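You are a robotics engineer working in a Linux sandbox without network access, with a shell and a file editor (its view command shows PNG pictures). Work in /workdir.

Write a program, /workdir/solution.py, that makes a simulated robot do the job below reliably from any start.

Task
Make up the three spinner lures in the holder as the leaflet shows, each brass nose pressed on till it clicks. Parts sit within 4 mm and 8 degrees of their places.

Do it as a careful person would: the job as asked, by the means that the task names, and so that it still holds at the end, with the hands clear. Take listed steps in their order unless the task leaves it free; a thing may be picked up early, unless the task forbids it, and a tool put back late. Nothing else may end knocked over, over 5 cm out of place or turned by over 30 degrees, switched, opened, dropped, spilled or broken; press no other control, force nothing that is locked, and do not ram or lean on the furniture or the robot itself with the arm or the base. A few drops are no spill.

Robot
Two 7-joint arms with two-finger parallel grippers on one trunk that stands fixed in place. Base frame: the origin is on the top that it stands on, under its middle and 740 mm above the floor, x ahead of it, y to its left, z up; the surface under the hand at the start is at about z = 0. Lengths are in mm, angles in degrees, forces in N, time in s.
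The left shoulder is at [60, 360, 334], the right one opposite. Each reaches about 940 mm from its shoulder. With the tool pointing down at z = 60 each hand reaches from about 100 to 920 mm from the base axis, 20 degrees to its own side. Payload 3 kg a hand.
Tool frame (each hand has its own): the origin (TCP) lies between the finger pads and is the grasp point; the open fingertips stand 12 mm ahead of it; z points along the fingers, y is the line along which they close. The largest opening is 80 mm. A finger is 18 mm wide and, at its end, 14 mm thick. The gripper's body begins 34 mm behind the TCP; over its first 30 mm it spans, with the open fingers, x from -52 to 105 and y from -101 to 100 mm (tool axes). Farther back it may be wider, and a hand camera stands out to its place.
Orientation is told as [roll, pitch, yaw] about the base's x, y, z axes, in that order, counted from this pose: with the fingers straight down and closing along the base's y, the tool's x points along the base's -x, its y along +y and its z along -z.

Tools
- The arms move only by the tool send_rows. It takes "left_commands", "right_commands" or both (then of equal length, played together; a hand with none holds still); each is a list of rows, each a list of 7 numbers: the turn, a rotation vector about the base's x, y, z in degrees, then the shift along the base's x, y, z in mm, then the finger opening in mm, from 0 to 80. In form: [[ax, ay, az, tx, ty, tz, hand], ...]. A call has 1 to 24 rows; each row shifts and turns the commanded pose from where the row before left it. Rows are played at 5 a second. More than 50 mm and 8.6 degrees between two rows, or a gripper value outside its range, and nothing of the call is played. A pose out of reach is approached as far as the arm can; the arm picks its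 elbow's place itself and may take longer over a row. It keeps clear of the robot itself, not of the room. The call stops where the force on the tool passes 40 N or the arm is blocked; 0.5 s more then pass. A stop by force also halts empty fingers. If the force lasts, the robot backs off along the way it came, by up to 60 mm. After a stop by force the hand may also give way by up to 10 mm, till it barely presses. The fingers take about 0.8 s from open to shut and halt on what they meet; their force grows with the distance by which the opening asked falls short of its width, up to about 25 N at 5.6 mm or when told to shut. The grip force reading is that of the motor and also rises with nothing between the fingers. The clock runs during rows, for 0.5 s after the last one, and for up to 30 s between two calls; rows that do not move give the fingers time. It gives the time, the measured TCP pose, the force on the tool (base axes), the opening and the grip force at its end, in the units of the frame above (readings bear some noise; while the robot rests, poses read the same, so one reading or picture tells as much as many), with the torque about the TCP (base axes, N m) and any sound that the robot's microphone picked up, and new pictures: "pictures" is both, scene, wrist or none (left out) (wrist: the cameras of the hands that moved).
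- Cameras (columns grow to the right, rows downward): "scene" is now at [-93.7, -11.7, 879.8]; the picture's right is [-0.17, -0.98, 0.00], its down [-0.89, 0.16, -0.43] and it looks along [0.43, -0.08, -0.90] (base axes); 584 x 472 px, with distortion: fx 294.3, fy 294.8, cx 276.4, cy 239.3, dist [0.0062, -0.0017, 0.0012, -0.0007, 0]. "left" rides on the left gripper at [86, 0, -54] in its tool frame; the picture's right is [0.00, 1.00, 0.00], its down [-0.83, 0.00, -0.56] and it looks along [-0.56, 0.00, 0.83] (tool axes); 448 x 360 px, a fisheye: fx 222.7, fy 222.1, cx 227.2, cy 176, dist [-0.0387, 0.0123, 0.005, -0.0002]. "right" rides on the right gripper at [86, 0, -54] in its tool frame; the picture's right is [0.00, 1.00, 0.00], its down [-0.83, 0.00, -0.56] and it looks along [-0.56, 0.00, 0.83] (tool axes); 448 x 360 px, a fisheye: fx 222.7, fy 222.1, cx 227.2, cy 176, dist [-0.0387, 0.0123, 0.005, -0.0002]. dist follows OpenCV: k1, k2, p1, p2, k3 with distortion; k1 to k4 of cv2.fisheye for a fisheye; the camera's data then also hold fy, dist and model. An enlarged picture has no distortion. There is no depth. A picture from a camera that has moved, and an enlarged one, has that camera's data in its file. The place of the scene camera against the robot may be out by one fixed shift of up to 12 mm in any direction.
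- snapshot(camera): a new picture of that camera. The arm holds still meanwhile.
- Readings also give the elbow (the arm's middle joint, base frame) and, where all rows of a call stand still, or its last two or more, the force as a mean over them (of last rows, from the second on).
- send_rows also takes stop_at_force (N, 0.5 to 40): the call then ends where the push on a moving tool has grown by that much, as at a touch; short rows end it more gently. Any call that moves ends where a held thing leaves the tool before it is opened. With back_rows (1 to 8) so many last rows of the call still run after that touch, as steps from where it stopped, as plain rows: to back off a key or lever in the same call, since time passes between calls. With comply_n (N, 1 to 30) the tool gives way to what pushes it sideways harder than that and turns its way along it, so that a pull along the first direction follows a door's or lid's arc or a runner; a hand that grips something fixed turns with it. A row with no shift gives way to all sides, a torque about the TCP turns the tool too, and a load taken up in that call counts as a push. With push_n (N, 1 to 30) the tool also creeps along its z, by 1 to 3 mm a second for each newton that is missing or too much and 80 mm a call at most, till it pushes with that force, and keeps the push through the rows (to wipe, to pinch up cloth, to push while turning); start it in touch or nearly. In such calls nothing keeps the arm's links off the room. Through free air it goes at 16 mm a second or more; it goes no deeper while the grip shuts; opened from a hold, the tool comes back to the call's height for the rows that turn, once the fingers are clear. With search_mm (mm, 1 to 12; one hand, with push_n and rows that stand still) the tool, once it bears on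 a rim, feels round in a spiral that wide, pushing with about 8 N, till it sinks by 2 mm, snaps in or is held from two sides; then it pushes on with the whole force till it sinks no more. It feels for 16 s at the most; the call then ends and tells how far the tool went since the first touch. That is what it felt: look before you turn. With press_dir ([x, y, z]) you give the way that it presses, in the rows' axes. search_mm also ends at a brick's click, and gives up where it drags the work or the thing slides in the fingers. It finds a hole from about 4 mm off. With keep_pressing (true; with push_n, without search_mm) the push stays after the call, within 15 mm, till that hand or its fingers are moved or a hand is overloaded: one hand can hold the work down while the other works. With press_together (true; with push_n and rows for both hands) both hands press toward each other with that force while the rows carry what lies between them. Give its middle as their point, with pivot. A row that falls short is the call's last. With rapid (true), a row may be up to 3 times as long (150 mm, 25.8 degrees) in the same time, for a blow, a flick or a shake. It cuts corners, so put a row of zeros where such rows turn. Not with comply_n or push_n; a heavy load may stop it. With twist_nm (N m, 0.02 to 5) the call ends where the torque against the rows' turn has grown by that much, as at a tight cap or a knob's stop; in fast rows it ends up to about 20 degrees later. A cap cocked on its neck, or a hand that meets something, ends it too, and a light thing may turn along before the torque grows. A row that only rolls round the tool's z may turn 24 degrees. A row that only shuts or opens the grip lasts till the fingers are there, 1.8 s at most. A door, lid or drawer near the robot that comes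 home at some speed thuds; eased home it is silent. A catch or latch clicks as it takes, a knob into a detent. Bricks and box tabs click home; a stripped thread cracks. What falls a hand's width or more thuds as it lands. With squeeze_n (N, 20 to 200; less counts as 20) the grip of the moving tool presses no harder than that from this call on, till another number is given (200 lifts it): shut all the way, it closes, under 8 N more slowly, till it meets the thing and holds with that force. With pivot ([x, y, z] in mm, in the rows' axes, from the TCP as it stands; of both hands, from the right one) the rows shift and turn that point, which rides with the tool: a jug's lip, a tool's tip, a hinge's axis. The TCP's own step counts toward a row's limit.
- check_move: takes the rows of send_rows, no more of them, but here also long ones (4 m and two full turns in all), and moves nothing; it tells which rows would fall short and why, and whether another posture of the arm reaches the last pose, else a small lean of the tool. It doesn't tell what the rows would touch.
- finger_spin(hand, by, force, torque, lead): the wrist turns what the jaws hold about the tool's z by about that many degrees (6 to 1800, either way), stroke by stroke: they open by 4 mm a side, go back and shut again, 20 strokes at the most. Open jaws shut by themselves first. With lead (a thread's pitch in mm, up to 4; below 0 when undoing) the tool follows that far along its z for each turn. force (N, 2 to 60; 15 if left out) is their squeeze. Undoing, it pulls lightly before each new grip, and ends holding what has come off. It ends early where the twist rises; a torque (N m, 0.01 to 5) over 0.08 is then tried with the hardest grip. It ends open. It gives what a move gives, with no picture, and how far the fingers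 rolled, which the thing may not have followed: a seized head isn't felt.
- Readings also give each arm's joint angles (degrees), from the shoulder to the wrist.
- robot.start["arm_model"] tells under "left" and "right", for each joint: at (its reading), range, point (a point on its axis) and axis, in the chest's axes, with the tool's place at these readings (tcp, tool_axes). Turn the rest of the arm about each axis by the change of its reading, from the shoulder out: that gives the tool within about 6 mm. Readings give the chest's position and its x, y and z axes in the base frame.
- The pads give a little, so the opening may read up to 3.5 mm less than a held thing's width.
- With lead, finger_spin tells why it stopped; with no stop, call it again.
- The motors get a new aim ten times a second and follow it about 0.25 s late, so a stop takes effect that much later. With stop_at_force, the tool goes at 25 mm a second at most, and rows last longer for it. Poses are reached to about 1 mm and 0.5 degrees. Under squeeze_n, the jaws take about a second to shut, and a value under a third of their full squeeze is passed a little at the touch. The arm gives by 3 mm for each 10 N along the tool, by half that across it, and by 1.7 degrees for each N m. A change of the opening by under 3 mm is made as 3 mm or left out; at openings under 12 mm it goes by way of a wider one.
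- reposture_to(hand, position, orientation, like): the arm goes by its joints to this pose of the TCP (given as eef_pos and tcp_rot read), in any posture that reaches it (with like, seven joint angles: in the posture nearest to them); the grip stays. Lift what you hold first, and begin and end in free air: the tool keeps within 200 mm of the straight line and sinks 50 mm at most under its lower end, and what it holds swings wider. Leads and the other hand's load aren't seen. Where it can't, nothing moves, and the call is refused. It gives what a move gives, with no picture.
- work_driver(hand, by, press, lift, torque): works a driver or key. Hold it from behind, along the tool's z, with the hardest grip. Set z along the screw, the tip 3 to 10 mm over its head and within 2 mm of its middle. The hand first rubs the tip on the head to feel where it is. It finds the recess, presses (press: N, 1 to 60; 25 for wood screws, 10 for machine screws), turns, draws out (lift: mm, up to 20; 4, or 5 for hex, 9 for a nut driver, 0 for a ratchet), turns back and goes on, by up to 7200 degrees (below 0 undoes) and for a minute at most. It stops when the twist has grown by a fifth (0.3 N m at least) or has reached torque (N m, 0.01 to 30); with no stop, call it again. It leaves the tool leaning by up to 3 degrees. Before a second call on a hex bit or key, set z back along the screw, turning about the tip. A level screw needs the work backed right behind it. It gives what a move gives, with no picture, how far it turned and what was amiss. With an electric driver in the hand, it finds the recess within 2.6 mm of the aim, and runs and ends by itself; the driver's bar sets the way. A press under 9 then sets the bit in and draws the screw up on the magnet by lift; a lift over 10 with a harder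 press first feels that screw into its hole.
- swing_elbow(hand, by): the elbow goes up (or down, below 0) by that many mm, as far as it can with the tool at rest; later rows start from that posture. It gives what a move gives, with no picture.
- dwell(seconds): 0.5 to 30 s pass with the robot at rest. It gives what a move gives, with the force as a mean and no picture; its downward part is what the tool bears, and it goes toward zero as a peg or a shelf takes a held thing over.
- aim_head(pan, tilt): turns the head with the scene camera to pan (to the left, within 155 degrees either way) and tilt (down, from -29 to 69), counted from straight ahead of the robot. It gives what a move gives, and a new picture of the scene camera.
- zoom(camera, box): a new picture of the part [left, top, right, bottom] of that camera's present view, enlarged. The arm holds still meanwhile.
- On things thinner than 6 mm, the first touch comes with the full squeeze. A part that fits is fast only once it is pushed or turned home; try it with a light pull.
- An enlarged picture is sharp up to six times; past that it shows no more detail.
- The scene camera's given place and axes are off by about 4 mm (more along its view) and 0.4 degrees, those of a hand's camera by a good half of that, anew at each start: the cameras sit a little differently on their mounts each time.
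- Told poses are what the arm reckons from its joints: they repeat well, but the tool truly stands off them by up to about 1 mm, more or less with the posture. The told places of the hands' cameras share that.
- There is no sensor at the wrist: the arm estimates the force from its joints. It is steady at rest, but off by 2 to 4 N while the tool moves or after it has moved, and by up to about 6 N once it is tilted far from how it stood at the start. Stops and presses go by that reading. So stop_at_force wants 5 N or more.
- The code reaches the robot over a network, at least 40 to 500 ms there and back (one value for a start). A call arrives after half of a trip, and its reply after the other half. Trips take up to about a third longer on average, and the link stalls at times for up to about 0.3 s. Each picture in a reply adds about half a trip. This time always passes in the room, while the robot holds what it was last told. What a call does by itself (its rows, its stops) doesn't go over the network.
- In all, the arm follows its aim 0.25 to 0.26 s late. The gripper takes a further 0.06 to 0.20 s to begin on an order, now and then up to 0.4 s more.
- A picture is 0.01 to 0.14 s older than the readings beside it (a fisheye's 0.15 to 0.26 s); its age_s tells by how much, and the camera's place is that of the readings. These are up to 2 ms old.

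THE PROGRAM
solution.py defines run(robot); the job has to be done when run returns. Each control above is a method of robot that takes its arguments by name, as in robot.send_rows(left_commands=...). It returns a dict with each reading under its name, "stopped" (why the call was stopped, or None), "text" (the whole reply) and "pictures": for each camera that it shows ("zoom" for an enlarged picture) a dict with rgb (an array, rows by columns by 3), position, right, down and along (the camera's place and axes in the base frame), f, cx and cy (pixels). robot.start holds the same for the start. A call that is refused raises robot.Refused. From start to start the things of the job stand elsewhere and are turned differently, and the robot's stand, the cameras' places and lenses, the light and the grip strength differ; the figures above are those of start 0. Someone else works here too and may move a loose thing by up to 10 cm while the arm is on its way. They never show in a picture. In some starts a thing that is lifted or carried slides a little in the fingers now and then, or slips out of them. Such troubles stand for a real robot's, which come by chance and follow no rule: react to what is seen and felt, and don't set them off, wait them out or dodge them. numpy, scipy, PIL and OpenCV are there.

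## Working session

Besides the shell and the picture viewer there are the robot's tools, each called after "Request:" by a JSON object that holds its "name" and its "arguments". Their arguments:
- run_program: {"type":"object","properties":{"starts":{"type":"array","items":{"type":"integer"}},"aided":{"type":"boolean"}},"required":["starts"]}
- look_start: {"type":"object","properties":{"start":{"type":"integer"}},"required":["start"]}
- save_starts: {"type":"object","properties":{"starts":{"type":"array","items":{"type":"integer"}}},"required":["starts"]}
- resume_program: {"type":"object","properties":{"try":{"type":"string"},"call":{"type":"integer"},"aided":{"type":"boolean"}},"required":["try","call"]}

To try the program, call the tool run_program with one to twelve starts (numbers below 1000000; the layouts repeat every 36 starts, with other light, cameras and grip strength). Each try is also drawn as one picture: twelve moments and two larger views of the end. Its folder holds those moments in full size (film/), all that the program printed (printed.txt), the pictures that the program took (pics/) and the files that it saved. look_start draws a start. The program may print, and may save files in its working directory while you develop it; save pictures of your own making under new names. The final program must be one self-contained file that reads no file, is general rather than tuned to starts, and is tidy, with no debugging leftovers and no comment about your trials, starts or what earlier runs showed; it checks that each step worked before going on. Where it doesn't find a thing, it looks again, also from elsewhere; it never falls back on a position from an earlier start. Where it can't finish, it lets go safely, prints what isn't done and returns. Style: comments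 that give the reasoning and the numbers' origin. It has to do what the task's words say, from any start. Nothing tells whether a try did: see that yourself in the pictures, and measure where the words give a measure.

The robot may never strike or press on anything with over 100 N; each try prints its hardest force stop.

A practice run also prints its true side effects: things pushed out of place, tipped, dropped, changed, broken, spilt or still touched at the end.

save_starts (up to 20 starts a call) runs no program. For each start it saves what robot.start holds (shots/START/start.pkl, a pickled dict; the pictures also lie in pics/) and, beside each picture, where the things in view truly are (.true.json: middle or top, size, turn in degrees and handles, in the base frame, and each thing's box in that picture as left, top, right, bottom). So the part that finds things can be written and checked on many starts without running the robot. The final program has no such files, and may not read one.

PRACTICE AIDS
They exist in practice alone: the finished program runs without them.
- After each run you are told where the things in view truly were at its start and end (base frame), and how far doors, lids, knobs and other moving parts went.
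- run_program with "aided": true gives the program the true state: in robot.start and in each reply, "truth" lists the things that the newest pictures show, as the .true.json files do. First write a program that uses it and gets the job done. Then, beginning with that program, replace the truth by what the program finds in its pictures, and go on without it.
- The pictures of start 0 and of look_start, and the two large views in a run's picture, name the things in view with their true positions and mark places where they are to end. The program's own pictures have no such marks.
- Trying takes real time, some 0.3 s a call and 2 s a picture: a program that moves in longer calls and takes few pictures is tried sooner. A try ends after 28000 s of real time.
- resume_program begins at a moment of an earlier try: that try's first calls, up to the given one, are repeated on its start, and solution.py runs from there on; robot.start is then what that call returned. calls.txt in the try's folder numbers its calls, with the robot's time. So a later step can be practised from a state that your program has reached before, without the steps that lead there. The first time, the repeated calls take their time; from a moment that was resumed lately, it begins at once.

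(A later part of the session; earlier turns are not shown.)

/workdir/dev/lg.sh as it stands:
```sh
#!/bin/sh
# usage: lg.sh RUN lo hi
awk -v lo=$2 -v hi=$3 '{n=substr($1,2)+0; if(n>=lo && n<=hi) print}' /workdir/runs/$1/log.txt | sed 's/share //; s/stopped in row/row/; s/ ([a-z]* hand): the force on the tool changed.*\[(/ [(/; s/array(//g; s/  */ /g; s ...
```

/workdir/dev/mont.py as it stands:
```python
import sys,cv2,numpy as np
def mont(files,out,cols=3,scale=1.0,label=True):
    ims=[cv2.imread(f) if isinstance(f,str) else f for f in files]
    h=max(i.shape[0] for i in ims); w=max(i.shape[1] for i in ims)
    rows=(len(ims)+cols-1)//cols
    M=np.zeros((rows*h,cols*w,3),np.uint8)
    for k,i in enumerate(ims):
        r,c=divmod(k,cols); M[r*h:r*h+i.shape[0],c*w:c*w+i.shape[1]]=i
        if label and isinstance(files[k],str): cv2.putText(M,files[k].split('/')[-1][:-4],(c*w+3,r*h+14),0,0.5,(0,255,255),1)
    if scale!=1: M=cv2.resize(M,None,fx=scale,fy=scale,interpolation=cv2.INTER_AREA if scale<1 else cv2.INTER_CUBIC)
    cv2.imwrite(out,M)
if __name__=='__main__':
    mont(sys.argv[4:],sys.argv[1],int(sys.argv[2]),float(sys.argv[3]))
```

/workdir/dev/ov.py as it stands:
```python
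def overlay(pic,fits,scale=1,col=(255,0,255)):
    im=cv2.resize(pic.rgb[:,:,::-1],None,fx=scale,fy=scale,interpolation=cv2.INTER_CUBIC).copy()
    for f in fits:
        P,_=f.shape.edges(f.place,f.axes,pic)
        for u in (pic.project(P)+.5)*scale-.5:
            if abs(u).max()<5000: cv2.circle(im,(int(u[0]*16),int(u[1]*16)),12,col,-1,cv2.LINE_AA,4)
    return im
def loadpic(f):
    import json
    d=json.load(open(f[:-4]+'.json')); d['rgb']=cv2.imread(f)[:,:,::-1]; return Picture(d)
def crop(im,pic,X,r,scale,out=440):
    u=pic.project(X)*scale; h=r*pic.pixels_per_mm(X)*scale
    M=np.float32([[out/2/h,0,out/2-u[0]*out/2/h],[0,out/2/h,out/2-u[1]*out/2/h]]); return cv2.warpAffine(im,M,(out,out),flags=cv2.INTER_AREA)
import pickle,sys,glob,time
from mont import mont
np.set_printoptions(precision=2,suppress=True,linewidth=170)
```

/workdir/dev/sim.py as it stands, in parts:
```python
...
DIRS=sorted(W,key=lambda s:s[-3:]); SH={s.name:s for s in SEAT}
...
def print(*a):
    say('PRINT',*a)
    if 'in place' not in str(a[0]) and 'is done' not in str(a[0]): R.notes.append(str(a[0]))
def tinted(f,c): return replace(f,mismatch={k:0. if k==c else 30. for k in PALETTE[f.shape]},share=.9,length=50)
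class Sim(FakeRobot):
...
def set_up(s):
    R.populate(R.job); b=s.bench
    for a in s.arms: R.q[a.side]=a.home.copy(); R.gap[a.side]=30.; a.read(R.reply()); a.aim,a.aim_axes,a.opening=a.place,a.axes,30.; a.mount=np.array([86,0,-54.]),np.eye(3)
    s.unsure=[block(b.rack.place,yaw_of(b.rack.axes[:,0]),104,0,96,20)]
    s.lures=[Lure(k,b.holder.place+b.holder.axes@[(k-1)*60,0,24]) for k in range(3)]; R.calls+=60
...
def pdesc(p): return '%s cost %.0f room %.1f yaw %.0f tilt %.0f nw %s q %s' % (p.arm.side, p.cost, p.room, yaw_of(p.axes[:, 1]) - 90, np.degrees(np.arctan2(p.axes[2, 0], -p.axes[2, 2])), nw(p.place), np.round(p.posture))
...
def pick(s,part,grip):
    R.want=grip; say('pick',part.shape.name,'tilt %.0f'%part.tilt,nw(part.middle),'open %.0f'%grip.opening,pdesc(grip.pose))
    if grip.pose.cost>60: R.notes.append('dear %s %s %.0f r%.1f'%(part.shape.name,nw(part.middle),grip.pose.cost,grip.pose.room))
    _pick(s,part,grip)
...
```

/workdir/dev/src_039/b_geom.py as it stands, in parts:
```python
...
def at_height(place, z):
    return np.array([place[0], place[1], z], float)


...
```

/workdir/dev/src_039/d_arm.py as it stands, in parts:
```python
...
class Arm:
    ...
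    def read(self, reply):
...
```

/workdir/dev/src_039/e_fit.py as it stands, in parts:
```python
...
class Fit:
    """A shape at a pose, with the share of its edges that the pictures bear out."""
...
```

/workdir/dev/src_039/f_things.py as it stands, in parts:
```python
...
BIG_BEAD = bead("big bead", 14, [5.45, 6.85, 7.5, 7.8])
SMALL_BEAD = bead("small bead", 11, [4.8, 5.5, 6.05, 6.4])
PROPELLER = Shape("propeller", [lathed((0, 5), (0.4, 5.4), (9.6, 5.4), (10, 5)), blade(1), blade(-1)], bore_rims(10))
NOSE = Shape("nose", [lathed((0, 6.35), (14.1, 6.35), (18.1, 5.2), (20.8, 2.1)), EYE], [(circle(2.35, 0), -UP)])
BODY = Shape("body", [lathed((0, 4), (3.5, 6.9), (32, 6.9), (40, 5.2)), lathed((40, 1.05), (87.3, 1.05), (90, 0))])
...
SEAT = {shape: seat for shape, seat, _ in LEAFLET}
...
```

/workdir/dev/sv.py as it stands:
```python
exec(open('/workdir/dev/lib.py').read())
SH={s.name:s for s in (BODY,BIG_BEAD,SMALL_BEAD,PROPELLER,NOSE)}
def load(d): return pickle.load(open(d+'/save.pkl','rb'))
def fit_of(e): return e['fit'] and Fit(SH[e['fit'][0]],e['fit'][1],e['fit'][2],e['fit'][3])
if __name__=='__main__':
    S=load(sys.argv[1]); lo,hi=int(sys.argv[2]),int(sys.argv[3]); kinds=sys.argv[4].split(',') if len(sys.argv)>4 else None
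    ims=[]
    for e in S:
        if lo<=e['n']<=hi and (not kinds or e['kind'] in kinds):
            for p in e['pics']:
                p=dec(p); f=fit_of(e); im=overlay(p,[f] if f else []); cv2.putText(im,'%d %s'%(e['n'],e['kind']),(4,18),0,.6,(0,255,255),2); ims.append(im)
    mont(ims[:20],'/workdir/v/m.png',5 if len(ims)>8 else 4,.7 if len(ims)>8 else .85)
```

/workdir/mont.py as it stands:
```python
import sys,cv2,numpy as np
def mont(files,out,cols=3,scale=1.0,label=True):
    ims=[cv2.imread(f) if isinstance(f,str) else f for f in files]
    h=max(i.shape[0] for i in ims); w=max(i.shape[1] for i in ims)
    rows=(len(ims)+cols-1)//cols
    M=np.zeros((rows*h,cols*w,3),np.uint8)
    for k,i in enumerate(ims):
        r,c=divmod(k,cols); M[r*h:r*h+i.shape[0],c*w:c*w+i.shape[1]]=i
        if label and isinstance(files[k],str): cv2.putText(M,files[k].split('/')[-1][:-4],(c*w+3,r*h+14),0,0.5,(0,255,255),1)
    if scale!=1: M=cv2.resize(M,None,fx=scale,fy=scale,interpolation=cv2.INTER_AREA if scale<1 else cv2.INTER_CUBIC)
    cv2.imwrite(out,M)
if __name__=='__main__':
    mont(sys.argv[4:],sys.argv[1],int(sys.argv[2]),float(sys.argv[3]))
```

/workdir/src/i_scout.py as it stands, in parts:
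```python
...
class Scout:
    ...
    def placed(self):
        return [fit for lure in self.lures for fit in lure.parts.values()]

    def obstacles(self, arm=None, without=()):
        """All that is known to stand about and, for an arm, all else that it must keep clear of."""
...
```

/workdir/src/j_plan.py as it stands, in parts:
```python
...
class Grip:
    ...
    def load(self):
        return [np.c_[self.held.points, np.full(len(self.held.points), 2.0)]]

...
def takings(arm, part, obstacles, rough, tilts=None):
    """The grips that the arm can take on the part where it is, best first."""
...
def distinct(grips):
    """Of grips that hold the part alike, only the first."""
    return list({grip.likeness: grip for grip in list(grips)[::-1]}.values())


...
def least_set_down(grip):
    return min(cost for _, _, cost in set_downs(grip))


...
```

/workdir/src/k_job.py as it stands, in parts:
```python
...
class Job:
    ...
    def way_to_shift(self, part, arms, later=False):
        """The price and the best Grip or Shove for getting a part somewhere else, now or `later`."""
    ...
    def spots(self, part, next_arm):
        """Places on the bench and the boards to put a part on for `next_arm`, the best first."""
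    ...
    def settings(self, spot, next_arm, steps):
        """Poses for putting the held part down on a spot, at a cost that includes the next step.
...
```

```bash
cd /workdir && dev/lg.sh 040_start337 1104 1365 185 | grep -v "shift?" | cut -c1-185
```

```text
[1104 1740s] upright silver propeller 0.68 at [276.35 -148.74 60.83] tilt 0.7 yaw -45 | ('silver propeller', [0.35, -0.81, 0.83]), 0)
[1104 1740s] PRINT green lure: silver propeller in place
[1104 1740s] choose False (14.8, 'right cost 77 room 3.8 yaw 9 tilt -12 at [151.59 108.66 30.91] q [81 18 -3 142 -34 19 101.]') 6s
[1118 1768s] inspect right nw [181 28.] gold propeller 0.80 at [146.26 109.35 12 ] tilt 0 yaw 9 | ('gold propeller', [0.26, 0.35, 0 ]), 0) 2s
[1118 1768s] choose False (14.8, 'right cost 72 room 4.2 yaw 9 tilt -12 at [153.17 110.49 27.11] q [81 19 -3 141 -34 19 101.]') 2s
[1118 1768s] pick propeller 14.8 right cost 72 room 4.2 yaw 9 tilt -12 at [153.17 110.49 27.11] q [81 19 -3 141 -34 19 101.]
[1127 1786s] PRINT the fingers missed the propeller
[1128 1788s] choose True (16.8, 'left cost 58 room 4.1 yaw -171 tilt -24 at [146.26 109.35 28.12] q [67 -1 -0 170 56 29 -157.]') 8s
[1141 1816s] inspect left nw [181 26.] gold propeller 0.82 at [134.98 95.7 17.59] tilt 90 yaw 20 | ('gold propeller', [0.28, -0.59, -0.41]), 90) 3s
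[1141 1816s] choose False (22, 'left cost 55 room 7 yaw -160 tilt -24 at [133.28 100.41 28.12] q [72 -1 -0 170 69 26 -155.]') 4s
[1141 1816s] pick propeller 22 left cost 55 room 7 yaw -160 tilt -24 at [133.28 100.41 28.12] q [72 -1 -0 170 69 26 -155.]
[1147 1833s] gap 9.8 held [4.02 5 9.26]
[1150 1840s] let go at [169.6 21.3 28.6] F [0.4 -1.7 -0.8] gap 9.8 tilt -24 part [173.91 18.73 18.51] tilt 90
[1152 1844s] choose False (48.6, 'right cost 106 room 2.2 yaw -210 tilt -24 at [173.04 19.22 28.12] q [72 11 -0 152 65 26 -140.]') 2s
[1162 1862s] inspect right nw [135 105.] gold propeller 0.79 at [173.35 18.67 17.58] tilt 90 yaw 61 | ('gold propeller', [-0.01, 0.12, -0.42]), 90) 2s
[1162 1862s] choose False (48.6, 'right cost 107 room 2.2 yaw -209 tilt -24 at [172.48 19.16 28.12] q [72 11 -0 152 64 26 -140.]') 1s
[1162 1862s] pick propeller 48.6 right cost 107 room 2.2 yaw -209 tilt -24 at [172.48 19.16 28.12] q [72 11 -0 152 64 26 -140.]
[1162 1862s] travel: no clear way for the right arm [65 -10 4 167 85 24 -132.] [72 11 -0 152 64 26 -140.]
[1162 1862s] PRINT no arm finds a way there
[1163 1866s] choose False (22, 'left cost 39 room 15 yaw -119 tilt -30 at [168.99 21.12 28.39] q [72 7 0 158 107 22 -151.]') 2s
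[1173 1884s] inspect left nw [134 105.] gold propeller 0.65 at [173.68 18.9 17.73] tilt 90 yaw 60 | ('gold propeller', [0.36, 0.42, -0.27]), 90) 2s
[1173 1884s] choose False (22, 'left cost 39 room 15 yaw -120 tilt -30 at [169.36 21.42 28.39] q [72 7 0 158 106 23 -151.]') 1s
[1173 1884s] pick propeller 22 left cost 39 room 15 yaw -120 tilt -30 at [169.36 21.42 28.39] q [72 7 0 158 106 23 -151.]
[1181 1899s] gap 9.8 held [4.6 5 9.46]
[1184 1906s] let go at [170.3 21.8 28.7] F [0.3 -0.8 0.8] gap 9.8 tilt -30 part [174.27 18.61 18.23] tilt 90
[1186 1909s] choose False (22, 'left cost 39 room 15 yaw -120 tilt -30 at [169.94 21.12 28.39] q [72 7 0 158 106 23 -151.]') 2s
[1191 1915s] inspect left nw [135 105.] gold propeller 0.64 at [174.45 18.78 17.78] tilt 90 yaw 60 | ('gold propeller', [0.13, 0.29, -0.22]), 90) 1s
[1191 1915s] choose False (22, 'left cost 39 room 15 yaw -120 tilt -30 at [170.13 21.29 28.39] q [72 7 0 158 106 23 -151.]') 1s
[1191 1915s] pick propeller 22 left cost 39 room 15 yaw -120 tilt -30 at [170.13 21.29 28.39] q [72 7 0 158 106 23 -151.]
[1197 1928s] gap 9.8 held [5.48 5 9.35]
[1200 1934s] let go at [169.9 21 28.8] F [-0.5 -2.2 -0.7] gap 9.8 tilt -30 part [174.27 18.51 17.98] tilt 90
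[1202 1937s] choose False (22, 'left cost 39 room 15 yaw -120 tilt -30 at [169.95 21.02 28.39] q [72 7 0 158 106 23 -151.]') 2s
[1207 1943s] inspect left nw [135 105.] gold propeller 0.66 at [173.97 17.97 17.9 ] tilt 90 yaw -120 | ('gold propeller', [-0.36, 0.46, -0.1 ]), 90) 2s
[1207 1943s] choose False (22, 'left cost 39 room 15 yaw -120 tilt -30 at [169.64 20.46 28.39] q [72 8 0 158 106 23 -151.]') 1s
[1207 1943s] pick propeller 22 left cost 39 room 15 yaw -120 tilt -30 at [169.64 20.46 28.39] q [72 8 0 158 106 23 -151.]
[1215 1959s] gap 9.8 held [4.61 5 9.94]
[1218 1965s] let go at [170.1 22 29 ] F [-0.9 -1.8 -1 ] gap 9.8 tilt -30 part [173.98 18.64 18.1 ] tilt 90
[1220 1969s] choose False (22, 'left cost 39 room 15 yaw -120 tilt -30 at [169.64 21.13 28.39] q [72 7 0 158 106 23 -151.]') 2s
[1225 1975s] inspect left nw [135 105.] gold propeller 0.67 at [173.82 18.61 17.74] tilt 90 yaw 59 | ('gold propeller', [-0.48, 0.17, -0.26]), 90) 2s
[1225 1975s] choose False (22, 'left cost 39 room 15 yaw -121 tilt -30 at [169.52 21.17 28.39] q [72 7 0 158 105 23 -151.]') 1s
[1225 1975s] pick propeller 22 left cost 39 room 15 yaw -121 tilt -30 at [169.52 21.17 28.39] q [72 7 0 158 105 23 -151.]
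[1233 1990s] gap 9.8 held [4.86 5 8.71]
[1236 1997s] let go at [170 21.1 28.7] F [0.5 -2.1 0.7] gap 9.8 tilt -30 part [174.25 18.43 18.74] tilt 90
[1238 2000s] choose False (22, 'left cost 39 room 15 yaw -120 tilt -30 at [169.93 20.94 28.39] q [72 7 0 158 106 23 -151.]') 2s
[1243 2006s] inspect left nw [135 105.] gold propeller 0.67 at [174.25 18.42 17.93] tilt 90 yaw -120 | ('gold propeller', [-0.1 , -0.11, -0.07]), 90) 2s
[1243 2006s] choose False (22, 'left cost 39 room 15 yaw -120 tilt -30 at [169.9 20.89 28.39] q [72 8 0 158 107 22 -151.]') 1s
[1243 2006s] pick propeller 22 left cost 39 room 15 yaw -120 tilt -30 at [169.9 20.89 28.39] q [72 8 0 158 107 22 -151.]
[1249 2019s] gap 9.8 held [4.98 5 8.64]
[1252 2026s] let go at [170 21.3 28.7] F [-1.3 -1.7 -0.1] gap 9.8 tilt -30 part [174.35 18.81 18.73] tilt 90
[1254 2029s] choose False (22, 'left cost 39 room 15 yaw -120 tilt -30 at [170.03 21.32 28.39] q [72 7 0 158 106 23 -151.]') 2s
[1259 2035s] inspect left nw [135 105.] gold propeller 0.61 at [166.23 24.56 17.74] tilt 90 yaw 60 | ('gold propeller', [0.54, 1.02, -0.26]), 90) 2s
[1259 2035s] choose False (22, 'left cost 39 room 14.7 yaw -120 tilt -30 at [170.54 22.02 28.39] q [72 7 0 158 105 23 -151.]') 1s
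[1259 2035s] pick propeller 22 left cost 39 room 14.7 yaw -120 tilt -30 at [170.54 22.02 28.39] q [72 7 0 158 105 23 -151.]
[1267 2050s] gap 9.8 held [5.25 -5 9.04]
[1270 2058s] let go at [169.9 20.9 28.7] F [0.5 -1.3 -1.2] gap 9.8 tilt -30 part [165.62 23.45 18.24] tilt 90
[1272 2061s] choose False (22, 'left cost 39 room 15 yaw -120 tilt -30 at [169.95 20.95 28.39] q [72 7 0 158 106 23 -151.]') 2s
[1277 2067s] inspect left nw [135 105.] gold propeller 0.64 at [173.79 17.82 17.62] tilt 90 yaw 60 | ('gold propeller', [-0.54, 0.31, -0.38]), 90) 2s
[1277 2067s] choose False (22, 'left cost 39 room 15 yaw -120 tilt -30 at [169.46 20.31 28.39] q [72 8 0 158 106 23 -151.]') 1s
[1277 2067s] pick propeller 22 left cost 39 room 15 yaw -120 tilt -30 at [169.46 20.31 28.39] q [72 8 0 158 106 23 -151.]
[1285 2082s] gap 9.8 held [5.52 5 8.92]
[1288 2088s] let go at [169.6 20.3 28.9] F [-0.1 -1.9 -0.5] gap 9.8 tilt -30 part [174.12 18.09 18.42] tilt 90
[1290 2092s] choose False (22, 'left cost 39 room 15 yaw -120 tilt -30 at [169.78 20.59 28.39] q [72 8 0 158 106 23 -151.]') 2s
[1295 2098s] inspect left nw [135 105.] gold propeller 0.62 at [174.75 19.25 18.06] tilt 90 yaw -120 | ('gold propeller', [0.42, 1.75, 0.06]), 90) 2s
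[1295 2098s] choose False (22, 'left cost 39 room 14.8 yaw -120 tilt -30 at [170.42 21.75 28.39] q [72 7 0 158 106 23 -151.]') 1s
[1295 2098s] pick propeller 22 left cost 39 room 14.8 yaw -120 tilt -30 at [170.42 21.75 28.39] q [72 7 0 158 106 23 -151.]
[1303 2113s] gap 9.8 held [5.68 5 8.9 ]
[1306 2120s] let go at [169.7 20.5 28.8] F [-0.1 -0.3 -0.4] gap 9.8 tilt -30 part [174.29 18.42 18.26] tilt 90
[1308 2123s] choose False (22, 'left cost 39 room 15 yaw -120 tilt -30 at [169.96 20.92 28.39] q [72 7 0 158 106 23 -151.]') 2s
[1313 2129s] inspect left nw [135 105.] gold propeller 0.63 at [164.32 21.9 17.91] tilt 90 yaw -120 | ('gold propeller', [-0.34, -0.59, -0.09]), 90) 2s
[1313 2129s] choose False (22, 'left cost 39 room 15 yaw -120 tilt -30 at [168.66 19.41 28.39] q [72 8 0 158 107 22 -151.]') 1s
[1313 2129s] pick propeller 22 left cost 39 room 15 yaw -120 tilt -30 at [168.66 19.41 28.39] q [72 8 0 158 107 22 -151.]
[1321 2145s] gap 9.8 held [5.66 -5 9.65]
[1324 2151s] let go at [169.9 20.9 29.2] F [-1 -1.4 -0.3] gap 9.8 tilt -30 part [165.64 23.49 18.01] tilt 90
[1326 2155s] choose False (22, 'left cost 39 room 15 yaw -120 tilt -30 at [169.96 20.97 28.39] q [72 7 0 158 106 23 -151.]') 2s
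[1331 2160s] inspect left nw [135 105.] gold propeller 0.65 at [174.68 19.52 17.76] tilt 90 yaw 59 | ('gold propeller', [0.39, 1.09, -0.24]), 90) 1s
[1331 2160s] choose False (22, 'left cost 39 room 14.9 yaw -121 tilt -30 at [170.39 22.09 28.39] q [72 7 0 158 105 23 -151.]') 1s
[1331 2160s] pick propeller 22 left cost 39 room 14.9 yaw -121 tilt -30 at [170.39 22.09 28.39] q [72 7 0 158 105 23 -151.]
[1337 2173s] gap 9.8 held [5.01 5 8.82]
[1340 2180s] let go at [169.6 21 28.6] F [-0.9 -0.4 -1.2] gap 9.8 tilt -30 part [173.93 18.46 18.46] tilt 90
[1342 2183s] choose False (22, 'left cost 39 room 15 yaw -120 tilt -30 at [169.6 20.97 28.39] q [72 7 0 158 106 23 -151.]') 2s
[1347 2189s] inspect left nw [135 105.] gold propeller 0.65 at [165.04 23.36 17.76] tilt 90 yaw 61 | ('gold propeller', [-0.61, 0.9 , -0.24]), 90) 1s
[1347 2189s] choose False (22, 'left cost 39 room 15 yaw -119 tilt -30 at [169.39 20.9 28.39] q [72 7 0 158 107 22 -151.]') 1s
[1347 2189s] pick propeller 22 left cost 39 room 15 yaw -119 tilt -30 at [169.39 20.9 28.39] q [72 7 0 158 107 22 -151.]
[1355 2204s] gap 9.8 held [5.53 -5 8.39]
[1358 2211s] let go at [169.4 20.7 28.7] F [0.5 -1.2 0.5] gap 9.8 tilt -30 part [165.39 23.73 18.66] tilt 90
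[1360 2214s] choose True (24.8, 'left cost 34 room 10.2 yaw -105 tilt -24 at [238.97 137.31 16.12] q [53 4 1 166 107 19 -157.]') 1s
```

```bash
cd /workdir && cat dev/lib.py; cat dev/sim.py; ls shots | head -30
```

```text
import pickle,sys,glob,time,json,os
sys.path.insert(0,'/workdir/dev')
import numpy as np
from mont import mont
np.set_printoptions(precision=2,suppress=True,linewidth=170)
exec(''.join(open(f).read() for f in sorted(glob.glob('/workdir/src/*.py')))); exec(open('/workdir/dev/ov.py').read())
def dec(d):
    p=object.__new__(Picture); p.rgb=cv2.imdecode(d['png'],1); p.eye,p.axes,p.focal,p.centre=d['eye'],d['axes'],d['focal'],d['centre']; p.fisheye=False; p.edge_maps={}; return p
class FakeRobot:
    Refused=RuntimeError
    def __init__(s,start): s.start=dict(start); s.start['pictures']={k:dict(rgb=np.zeros((360,448,3),np.uint8),position=[0,0,0],right=[1,0,0],down=[0,1,0],along=[0,0,1],f=222,cx=224,cy=180) for k in('left','right')}
def loadrun(d,cls=None):
    D=pickle.load(open(d+'/data.pkl','rb')); r=FakeRobot(D['start']); b=(cls or Bench)(r)
    b.tiles=[dec(t) for t in D['tiles']]; b.holder=Fit(HOLDER,*D['holder']); b.rack=Fit(RACK,*D['rack']); b.boards=[Fit(BOARD,*x) for x in D['boards']]; b.leaflet=D['leaf']
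    return D,r,b
# kinematic stand-in for the robot: checks the planning on the shown layouts and on random ones
exec(open('/workdir/dev/lib.py').read())
import copy, builtins, traceback
W={**pickle.load(open('/workdir/dev/world0.pkl','rb')),**pickle.load(open('/workdir/dev/world1.pkl','rb'))}
DIRS=sorted(W,key=lambda s:s[-3:]); SH={s.name:s for s in SEAT}
try: LITE=pickle.load(open('/workdir/dev/lite.pkl','rb'))
except FileNotFoundError:
    LITE={}
    for d in DIRS:
        D=pickle.load(open('/workdir/'+d+'/data.pkl','rb')); LITE[d]=dict(start={k:v for k,v in D['start'].items() if k!='pictures'},leaf=D['leaf'])
    pickle.dump(LITE,open('/workdir/dev/lite.pkl','wb'))
VERB=int(os.environ.get('V',0))
def say(*a):
    if VERB: builtins.print('[%d]'%R.calls,*a,flush=True)
def print(*a):
    say('PRINT',*a)
    if 'in place' not in str(a[0]) and 'is done' not in str(a[0]): R.notes.append(str(a[0]))
def tinted(f,c): return replace(f,mismatch={k:0. if k==c else 30. for k in PALETTE[f.shape]},share=.9,length=50)
class Sim(FakeRobot):
    def __init__(s,d,seed):
        super().__init__(LITE[d]['start']); s.d=d; s.calls=s.pics=s.picks=0; s.notes=[]; s.held=None; s.rng=np.random.default_rng(seed); s.seed=seed
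        s.k={a:Kinematics(s.start,a) for a in('left','right')}; s.q={a:np.array(s.start[a+'_joint angles'],float) for a in s.k}; s.gap={a:80. for a in s.k}; s.on=[]; s.heard=None; s.worst=0
    def populate(s,job):
        b=job.bench; w=W[s.d]; b.leaflet=LITE[s.d]['leaf']
        b.holder,b.rack,*b.boards=[Fit(sh,*x) for sh,x in zip((HOLDER,RACK,BOARD,BOARD),w['big'])]; s.job=job
        parts=[Fit(SH[n],p,a) for n,p,a,m,_ in w['parts'] if s.seed==0 or n=='body']; s.parts=parts
        if os.environ.get('AT'):
            parts[:]=[p for p in parts if p.shape is not SMALL_BEAD]; parts.append(Fit(SMALL_BEAD,np.array([*eval(os.environ['AT']),0.]),np.eye(3)))
        if os.environ.get('MAST'):
            rng=s.rng; sh=[BIG_BEAD,SMALL_BEAD,PROPELLER,NOSE][rng.integers(4)]; parts[:]=[p for p in parts if p.shape is not sh]; b_=b
            while True:
                f=Fit(sh,rng.uniform(55,125)*heading(yaw_of(b.along)+rng.uniform(-70,70)),turn(rng.uniform(0,360)*UP)@turn([0,90*(sh is NOSE),0])); f=replace(f,place=f.place-f.points[:,2].min()*UP)
                if min(beside(t,f.points).min() for t in b.obstacles() if not t.bottom)>1: parts.append(f); s.notes.append('MAST %s %s'%(sh.name,np.round(f.middle[:2]))); break
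        for sh in SEAT:
            while sum(p.shape is sh for p in parts)<3: parts.append(s.scatter(sh))
            for p,c in zip([p for p in parts if p.shape is sh],s.rng.permutation(PALETTE[sh])): p.__dict__.update(tinted(p,c).__dict__)
    def scatter(s,sh,near=None,spread=100):
        b=s.job.bench
        while True:
            X=b.spot(s.rng.uniform(-65,310),s.rng.uniform(20,790)) if near is None else at_height(near+s.rng.uniform(-spread,spread,3),0)
            lying=sh in (NOSE,BODY) or s.rng.random()<(.04 if near is None else .5)
            f=Fit(sh,X,turn(s.rng.uniform(0,360)*UP)@turn([0,90*lying,0] if sh is not PROPELLER else [90*lying,0,0])); f=replace(f,place=f.place-f.points[:,2].min()*UP)
            things=b.obstacles()+[t for p in s.parts+s.on for t in footprints(p)]
            for bd in b.boards:
                if beside(b.outline(bd),f.points).max()<-2: f=replace(f,place=f.place+12*UP); things.remove(b.outline(bd))
            if min(beside(t,f.points).min()-(30 if t.top>120 else 0) for t in things)>(4 if near is None else 1) and level_distance(X,b.spot(-212,297))>155: return f
    def reply(s):
        s.calls+=1; out={'stopped':None,'heard':s.heard}; s.heard=None
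        for a,k in s.k.items():
            p,A,_,_=k.forward(s.q[a][None]); out.update({a+'_eef_pos':p[0],a+'_tcp_rot':Rotation.from_matrix(A[0]@FINGERS_DOWN).as_euler('xyz',degrees=True),a+'_joint angles':s.q[a],a+'_contact_force':np.zeros(3),a+'_finger_gap':s.gap[a]})
        if s.calls>2500: raise SystemExit
        return out
    def check(s,a,qs,what):
        if s.job.bench.holder is None or not s.job.scout.lures: return
        p,A,_,_=s.k[a].forward(qs); things=s.job.bench.obstacles()+[t for f in s.parts+s.on if what=='travel' or level_distance(f.middle,p[-1])>45 and level_distance(f.middle,p[0])>45 for t in footprints(f)]
        c=clearance(things,*hand_balls(p,A,s.gap[a])).min()
        if c<-1.5: s.notes.append('HIT %s %.0f at call %d'%(what,c,s.calls)); say(s.notes[-1])
    def reposture_to(s,hand,position,orientation,like):
        s.check(hand,np.linspace(s.q[hand],like,5),'travel'); s.q[hand]=np.array(like); s.slip(hand); return s.reply()
    def slip(s,a):
        if s.held and s.rng.random()<SLIP:
            p=s.k[a].forward(s.q[a][None])[0][0]
            if 1: f=s.scatter(s.held.shape,p,60); s.parts.append(tinted(f,s.held.colour)); s.held=None; s.gap[a]=0; s.notes.append('slip')
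    def send_rows(s,stop_at_force=None,**kw):
        (key,rows),=kw.items(); a=key[:-9]; rows=np.array(rows); k=s.k[a]; (p,),(A,),_,_=k.forward(s.q[a][None]); q0=s.q[a]
        if np.abs(rows[:,:6]).max()>0:
            for r in rows: p=p+r[3:6]; A=turn(r[:3])@A
            q,_=k.refine(p[None],A[None],q0[None]); s.q[a]=q[0]; s.check(a,np.linspace(q0,q[0],4),'rows')
            if s.held and s.held.shape is NOSE and abs(s.held.carried(p,A).place[2]-82)<1.5: s.heard='snap'
        o=rows[-1,6]
        if o==0 and s.gap[a]>0 and not s.held:
            f=min(s.parts,key=lambda f:level_distance(f.middle,p),default=None); s.gap[a]=0
            if f and s.want and f.shape is s.want.held.shape and np.linalg.norm(f.seen_from(p,A).middle-s.want.held.middle)<4: s.parts.remove(f); s.held=replace(s.want.held,mismatch=f.mismatch); s.gap[a]=s.want.width-.4; s.picks+=1
        elif o>0:
            s.gap[a]=o
            if s.held:
                f=s.held.carried(p,A); s.held=None; l=[l for l in s.job.scout.lures if level_distance(l.hole,f.place)<3]
                if l: s.on.append(replace(f,place=at_height(l[0].hole,SEAT[f.shape])))
                else:
                    s.parts.append(landed(f,s.job.bench.ground(f.middle)))
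        return s.reply()
def look(s,place,reach): R.calls+=1; R.pics+=1; return None
Arm.look=look
def set_up(s):
    R.populate(R.job); b=s.bench
    for a in s.arms: R.q[a.side]=a.home.copy(); R.gap[a.side]=30.; a.read(R.reply()); a.aim,a.aim_axes,a.opening=a.place,a.axes,30.; a.mount=np.array([86,0,-54.]),np.eye(3)
    s.unsure=[block(b.rack.place,yaw_of(b.rack.axes[:,0]),104,0,96,20)]
    s.lures=[Lure(k,b.holder.place+b.holder.axes@[(k-1)*60,0,24]) for k in range(3)]; R.calls+=60
Scout.set_up=set_up; Scout.correct_head=lambda s:None; Bench.photograph=lambda s:None; Bench.map=lambda s:None; Bench.uncorrected=lambda s,p:p
Bench.blobs=lambda s,p,st:[(.5,at_height(f.middle,8)) for f in R.parts if not(f.shape is BODY and f.tilt<20)]
def recognise(pictures,place,shapes,obstacles,reach=14):
    c=[f for f in R.parts if f.shape in shapes and level_distance(f.middle,place)<reach]; return replace(min(c,key=lambda f:level_distance(f.middle,place))) if c else None
def find_standing(guesses,pictures,hidden,reach,heights=(0,),sway=1):
    c=[f for f in R.parts+R.on if f.shape is guesses[0].shape and level_distance(f.place,guesses[0].place)<reach]; return replace(c[0]) if c else None
def find_hole(place,pictures): return Fit(HOLE,place,np.eye(3))
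Job.look_in_hand=lambda s:(look(0,0,0),True)[1]
def pdesc(p): return '%s cost %.0f room %.1f yaw %.0f tilt %.0f nw %s q %s' % (p.arm.side, p.cost, p.room, yaw_of(p.axes[:, 1]) - 90, np.degrees(np.arctan2(p.axes[2, 0], -p.axes[2, 2])), nw(p.place), np.round(p.posture))
def nw(p): return np.round([p@R.job.bench.inward,p@R.job.bench.along]).astype(int)
_pick=Job.pick
def pick(s,part,grip):
    R.want=grip; say('pick',part.shape.name,'tilt %.0f'%part.tilt,nw(part.middle),'open %.0f'%grip.opening,pdesc(grip.pose))
    if grip.pose.cost>60: R.notes.append('dear %s %s %.0f r%.1f'%(part.shape.name,nw(part.middle),grip.pose.cost,grip.pose.room))
    _pick(s,part,grip)
Job.pick=pick
_shove=Job.shove
def shove(s,part,d):
    R.want=None; say('shove',part.shape.name,nw(part.middle),'by',nw(d.shift),'stroke',d.stroke.round().tolist(),s.grip and s.grip.tilt,pdesc(d.pose)); R.notes.append('%s %s %s %.0f r%.1f'%('paddle' if s.grip else 'drag' if d.from_above else 'shove',part.shape.name,nw(part.middle),d.pose.cost,d.pose.room))
    _shove(s,part,d)
    f=min(R.parts,key=lambda f:level_distance(f.middle,part.middle)); f.place=f.place+d.shift; f.place[2]+=s.bench.ground(f.middle)-f.points[:,2].min()
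Job.shove=shove
_go=Scout.go
def go(s,poses,load=()):
    p=_go(s,poses,load)
    if load: say('  to',pdesc(p))
    return p
Scout.go=go
SLIP=float(os.environ.get('SLIP',0))
def one(i,seed):
    global R
    R=Sim(DIRS[i],seed); t=time.process_time(); job=R.job=Job(R)
    if os.environ.get('PREP'): job.advance=lambda *a:sys.exit()
    try: job.do(); job.attempt(job.scout.park)
    except SystemExit: R.notes.append('CAP')
    except Exception: traceback.print_exc()
    from collections import Counter
    builtins.print(i,seed,'OK ' if len(R.on)==15 else 'FAIL','calls',R.calls,'pics',R.pics,'picks',R.picks,'cpu %.0f'%(time.process_time()-t),'MB %.0f'%(__import__('resource').getrusage(0).ru_maxrss/1e3),'|','; '.join('%s%s'%(k,' x%d'%v if v>1 else '') for k,v in Counter(R.notes).items()),flush=True)
    return job
if __name__=='__main__':
    for a in sys.argv[1:]:
        i,seed=a.split(':')
        for i in (range(*map(int,i.split('-'))) if '-' in i else [int(i)]): one(i,int(seed))
0
1
10
11
12
13
14
15
16
17
18
19
2
3
4
5
6
7
8
9
```

```bash
cd /workdir && cat > dev/t337.py <<'EOF'
import sys; sys.argv=['x']
exec(open('/workdir/dev/sim.py').read().split("if __name__=='__main__'")[0])
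R=Sim(DIRS[13],0); job=R.job=Job(R); sc=job.scout; sc.set_up(); sc.unsure=[]
b=job.bench; builtins.print(b.holder.place)
for l in sc.lures:
    for sh in (BODY,BIG_BEAD)+((PROPELLER,) if l.mark<2 else ()): l.parts[sh]=Fit(sh,at_height(l.hole,SEAT[sh]),b.holder.axes)
S=pickle.load(open('/workdir/runs/040_start337/save.pkl','rb'))
e=[e for e in S if e['n']==1191][0]; prop=tinted(Fit(PROPELLER,e['fit'][1],e['fit'][2]),'gold'); builtins.print(prop.axes)
sc.parts=[p for p in R.parts if p.shape in (NOSE,SMALL_BEAD)]+[prop]; R.parts=list(sc.parts); R.on=sc.placed()
VERB=1
for arm in sc.arms:
    for g in distinct(takings(arm,prop,sc.obstacles(arm,[prop]),True))[:12]: builtins.print('%.1f'%g.width,pdesc(g.pose),'set %.0f'%least_set_down(g))
price,grip=job.way_to_shift(prop,sc.arms)
job.pick(prop,grip); arm=job.arm
for na in sc.arms:
    for rank,spot in enumerate(job.spots(job.grip.held,na)):
        ps=job.settings(spot,na,{}); p=min(ps,key=lambda p:p.price,default=None); builtins.print(na.side,rank,spot,p and pdesc(p))
EOF
python dev/t337.py
```

```text
[ 275.1  -149.15    0.  ]
[[ 0.5   0.06 -0.86]
 [ 0.86  0.1   0.5 ]
 [ 0.12 -0.99  0.  ]]
42.7 left cost 189 room 1.7 yaw -30 tilt 12 nw [136 109] q [ 71.   8.  -0. 156.  18.  26.  24.] set 100
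38.3 left cost 181 room 1.8 yaw -60 tilt 36 nw [136 102] q [ 70.  17.  -0. 139.   7.  59.   4.] set 100
24.3 left cost 181 room 3.7 yaw 90 tilt 50 nw [140 100] q [ 66.   6.   0. 166. 152.  42.   5.] set 100
32.2 left cost 171 room 2.8 yaw -165 tilt 24 nw [141 109] q [ 73.   7.   0. 157. -60.  28. -35.] set 100
41.9 left cost 170 room 2.4 yaw -45 tilt 12 nw [135 102] q [ 72.   7.  -0. 157.  12.  27.  16.] set 100
41.9 left cost 167 room 3.1 yaw -15 tilt 24 nw [132  99] q [ 68.   9.  -0. 153.  32.  38.  24.] set 100
41.9 left cost 153 room 1.8 yaw -45 tilt 12 nw [135 101] q [ 72.   8.  -0. 157.  12.  27.  15.] set 100
24.3 left cost 155 room 3.4 yaw 90 tilt 50 nw [140 100] q [ 66.   7.   0. 166. 152.  43.   5.] set 100
10.0 left cost 161 room 2.1 yaw 60 tilt 50 nw [142 103] q [ 57.   9.   0. 161. 109.  46.  12.] set 100
41.9 left cost 159 room 3.3 yaw -45 tilt 12 nw [135  98] q [ 72.   7.  -0. 157.  12.  27.  16.] set 100
42.7 left cost 146 room 2.3 yaw -210 tilt -30 nw [136 109] q [  66.   14.   -0.  146.   23.   48. -164.] set 26
41.9 left cost 153 room 2.6 yaw -15 tilt 24 nw [132  99] q [ 68.  10.  -0. 153.  33.  37.  23.] set 100
42.7 right cost 196 room 1.7 yaw -210 tilt -12 nw [136 109] q [  76.   10.   -0.  154.   45.   17. -117.] set 100
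42.7 right cost 195 room 1.7 yaw -30 tilt 12 nw [136 109] q [ 77.  10.  -1. 154.  45.  17.  63.] set 100
42.7 right cost 188 room 1.9 yaw -30 tilt 36 nw [136 109] q [ 65.  12.  -0. 150.  72.  38.  30.] set 100
38.3 right cost 186 room 1.8 yaw -60 tilt 36 nw [136 102] q [ 72.  11.   0. 153. 108.  27.  28.] set 100
42.7 right cost 186 room 2.1 yaw -30 tilt 24 nw [134  98] q [ 74.  11.  -0. 152.  65.  26.  42.] set 100
42.7 right cost 185 room 2.1 yaw -210 tilt -24 nw [134  98] q [  73.   11.   -0.  152.   65.   26. -138.] set 57
42.7 right cost 184 room 2.0 yaw -210 tilt -30 nw [134 102] q [  70.   11.    0.  151.   70.   32. -145.] set 45
42.7 right cost 182 room 2.1 yaw -210 tilt -24 nw [136 109] q [  72.   11.   -0.  152.   64.   26. -138.] set 26
42.7 right cost 181 room 2.0 yaw -30 tilt 36 nw [134 102] q [ 67.  12.  -0. 150.  73.  38.  30.] set 100
42.7 right cost 181 room 2.1 yaw -30 tilt 24 nw [136 109] q [ 72.  11.  -0. 152.  64.  26.  42.] set 100
42.7 right cost 180 room 2.1 yaw -30 tilt 36 nw [134  98] q [ 67.  13.  -0. 150.  74.  37.  29.] set 100
42.7 right cost 180 room 2.1 yaw -210 tilt -30 nw [136 109] q [  69.   11.   -0.  151.   69.   32. -145.] set 24
[62] pick propeller tilt 90 [135 105] open 49 left cost 77 room 6.3 yaw -210 tilt -24 nw [135 105] q [  68.   11.   -0.  150.   23.   41. -162.]
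left 0 [169.71  21.21  12.  ] left cost 142 room 2.0 yaw 45 tilt 50 nw [145 105] q [ 54.  11.  -0. 157.  90.  49.  15.]
left 1 [265.17  53.03   0.  ] left cost 232 room 6.1 yaw -120 tilt -24 nw [225 150] q [  57.   11.    0.  155.   84.   21. -144.]
left 2 [ 106.07 -148.49    0.  ] left cost 264 room 4.4 yaw 75 tilt 0 nw [-26 178] q [  75.   24.    8.  135.   -9.   22. -194.]
left 3 [243.95  95.46   0.  ] left cost 97 room 14.7 yaw 90 tilt 45 nw [247  98] q [ 44.   7.   0. 167. 130.  41.   7.]
left 4 [ 127.28 -106.07    0.  ] None
left 5 [  53.03 -137.89    0.  ] left cost 379 room 7.7 yaw -15 tilt 45 nw [-55 143] q [ 78.  32.  -0. 119.  46.  62.  29.]
right 0 [169.71  21.21  12.  ] left cost 157 room 2.0 yaw 45 tilt 50 nw [145 105] q [ 54.  11.  -0. 157.  90.  49.  15.]
right 1 [243.95  95.46   0.  ] left cost 368 room 14.7 yaw 90 tilt 45 nw [247  98] q [ 44.   7.   0. 167. 130.  41.   7.]
right 2 [265.17  53.03   0.  ] left cost 421 room 6.1 yaw -120 tilt -24 nw [225 150] q [  57.   11.    0.  155.   84.   21. -144.]
right 3 [265.17 137.89   0.  ] left cost 376 room 4.8 yaw 75 tilt 50 nw [294  85] q [ 26.  10.  -0. 165.  97.  49.   7.]
right 4 [148.49  63.64  12.  ] left cost 365 room 9.1 yaw 45 tilt 50 nw [160  60] q [ 53.   8.   0. 164.  91.  49.  10.]
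right 5 [233.35 -21.21   0.  ] None
```

```bash
cd /workdir && ls -d runs/*start{13,49,85,121,157,193,229,265,301,337} 2>/dev/null; for d in runs/*start{121,193}; do grep -h "yellow small bead" $d/log.txt | head -2 | cut -c1-200; grep -c "None" $d/log.txt; grep -E "HIDING|SWEEP|SURVEY" $d/log.txt | head; done; python - <<'EOF'
import pickle
W={**pickle.load(open('/workdir/dev/world0.pkl','rb')),**pickle.load(open('/workdir/dev/world1.pkl','rb'))}
D=sorted(W,key=lambda s:s[-3:])
for n,p,a,m,_ in W[D[13]]['parts']: print(n,p.round())
EOF
dev/lg.sh 040_start337 140 790 60 | grep "inspect" | awk '{print $1,$4,$6,$7,$8}' | tr '\n' ';'
```

```text
runs/018_start121
runs/040_start337
1
propeller [148. 107.  12.]
propeller [191.  41.  12.]
nose [211.  19.  18.]
big bead [115. -99.   0.]
big bead [279.  55.   0.]
body [313. -32.   4.]
propeller [384.  -8.   0.]
body [346. -71.   4.]
body [ 379. -111.    4.]
big bead [ 288. -263.    0.]
nose [ 543. -195.    6.]
nose [ 563. -377.    6.]
[140 right [122 664.] brass;[148 left [262 70.] black;[156 left [197 442.] None;[163 left [146 137.] None;[169 left [184 -13.] None;[174 left [81 -44.] None;[181 left [155 442.] None;[191 left [172 65.] None;[200 left [19 -55.] None;[218 left [105 442.] None;[228 left [87 125.] None;[234 left [186 -40.] None;[240 left [123 -47.] None;[255 right [69 136.] None;[267 left [73 5.] None;[272 left [76 -13.] None;[285 right [149 466.] None;[291 right [98 457.] None;[297 right [195 468.] None;[307 left [78 458.] None;[315 left [122 250.] None;[321 left [122 350.] None;[326 left [122 308.] None;[332 left [60 116.] None;[340 left [146 127.] None;[356 left [90 240.] None;[361 left [90 280.] white;[366 left [90 320.] None;[374 left [90 360.] None;[381 left [201 235.] None;[387 left [197 275.] None;[393 left [194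 315.] None;[400 left [190 355.] None;[414 right [160 86.] None;[422 right [-102 467.] white;[431 left [90 300.] None;[446 right [89 113.] None;[471 left [176 -37.] None;[483 right [98 457.] None;[488 right [149 464.] None;[504 right [102 142.] None;[516 left [90 240.] None;[522 left [90 280.] None;[528 left [90 320.] None;[533 left [90 360.] None;[540 left [201 235.] None;[550 right [197 275.] None;[557 right [194 315.] None;[564 right [190 355.] None;[575 left [147 95.] None;[582 left [105 -49.] None;[590 right [-84 470.] None;[596 right [123 365.] None;[605 left [150 148.] None;[614 left [159 85.] None;[623 left [62 106.] None;[630 left [204 475.] None;[656 left [198 22.] None;[663 left [188 61.] None;[679 left [66 130.] None;[685 left [74 449.] None;[695 right [186 629.] None;[700 right [84 629.] None;[727 left [117 -31.] None;[732 left [171 53.] None;[738 left [206 -1.] None;[744 left [206 -31.] None;[754 right [116 623.] None;[767 right [191 347.] yellow;grep: runs/*start193/log.txt: No such file or directory
grep: runs/*start193/log.txt: No such file or directory
grep: runs/*start193/log.txt: No such file or directory
```

```bash
cd /workdir && tail -5 runs/018_start121/log.txt | cut -c1-200; ls shots/13 shots/13/pics; python - <<'EOF'
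import json,glob,pickle
for f in glob.glob('/workdir/shots/13/**/*.true.json',recursive=True):
    T=json.load(open(f)); T=T if isinstance(T,list) else T.get('things',T)
    print(f,[ (t['name'],t.get('centre')) for t in T if 'small' in t['name']])
S=pickle.load(open('/workdir/runs/040_start337/save.pkl','rb'))
seen=set()
for e in S:
    for t in e['truth'] or []:
        if 'small yellow' in t['name']: seen.add((tuple(t['centre']),)); print(e['n'],e['kind'],t['centre'], e.get('place'))
EOF
```

```text
look 1 [200.22 351.21] ('right', 42, (90, 0, 85)) 5.5
look 0.47 [ 27. 395.] ('right', 34, (30, 30, 55)) 6.7
look 0.51 [247.5 533. ] ('right', 33, (60, 0, 55)) 8.9
look 0.52 [130.5 669.5] ('right', 30, (30, 0, 55)) 9.6
calls 154 18
shots/13:
pics
start.pkl

shots/13/pics:
000_left.json
000_left.png
000_left.true.json
000_right.json
000_right.png
000_right.true.json
000_scene.json
000_scene.png
000_scene.true.json
/workdir/shots/13/pics/000_scene.true.json [('small white bead', [262.0, -400.0, 6.0])]
/workdir/shots/13/pics/000_right.true.json [('small white bead', [262.0, -400.0, 6.0])]
/workdir/shots/13/pics/000_left.true.json [('small white bead', [262.0, -400.0, 6.0])]
200 inspect [-54.0, 70.0, 6.0] [-25.10229073  52.6794552    8.        ]
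```

```bash
cd /workdir && ls runs | tr '\n' ' '; ls runs/040_start337/pics | head -30 | tr '\n' ' '; ls runs/040_start337/pics | wc -l; rm -f v/m.png; python dev/sv.py runs/040_start337 200 200 inspect; cp v/m.png v/m2.png; python - <<'EOF'
import cv2
a=cv2.imread('/workdir/shots/13/pics/000_scene.png'); cv2.imwrite('/workdir/v/a.png',cv2.resize(a,None,fx=2,fy=2,interpolation=cv2.INTER_CUBIC))
EOF
```

```text
002_start1 003_start0 004_start0 004_start5 005_start0 006_start0 007_start0 008_start0 009_start0 010_start36 010_start37 010_start38 010_start39 010_start40 011_start0 012_start0 013_start0 014_start0 015_start108 015_start110 016_start111 016_start112 017_start108 017_start109 017_start110 017_start113 017_start114 017_start115 017_start116 017_start117 017_start118 018_start119 018_start120 018_start121 018_start122 018_start123 018_start124 018_start125 018_start126 018_start127 019_start144 020_start144 021_start146 021_start149 021_start152 021_start154 022_start180 022_start181 022_start183 022_start187 022_start188 022_start194 022_start197 022_start199 023_start199 024_start55 025_start216 025_start233 025_start234 025_start235 026_start217 026_start219 026_start223 026_start224 026_start230 026_start271 027_start224 028_start224 029_start224 030_start220 031_start220 032_start219 032_start230 032_start260 032_start307 033_start252 033_start253 033_start254 034_start252 034_start253 034_start254 035_start253 035_start254 035_start255 036_start255 036_start256 036_start257 036_start258 037_start296 037_start297 037_start298 037_start299 038_start298 039_start324 039_start325 039_start326 039_start327 039_start328 039_start329 039_start330 039_start331 040_start332 040_start333 040_start334 040_start335 040_start336 040_start337 040_start338 040_start339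 040_start340 040_start341 000_left.json 000_left.png 000_right.json 000_right.png 000_scene.json 000_scene.png 011_scene.json 011_scene.png 012_zoom.json 012_zoom.png 013_zoom.json 013_zoom.png 014_zoom.json 014_zoom.png 015_zoom.json 015_zoom.png 016_zoom.json 016_zoom.png 017_zoom.json 017_zoom.png 018_zoom.json 018_zoom.png 019_zoom.json 019_zoom.png 026_zoom.json 026_zoom.png 029_zoom.json 029_zoom.png 034_zoom.json 034_zoom.png 750
```

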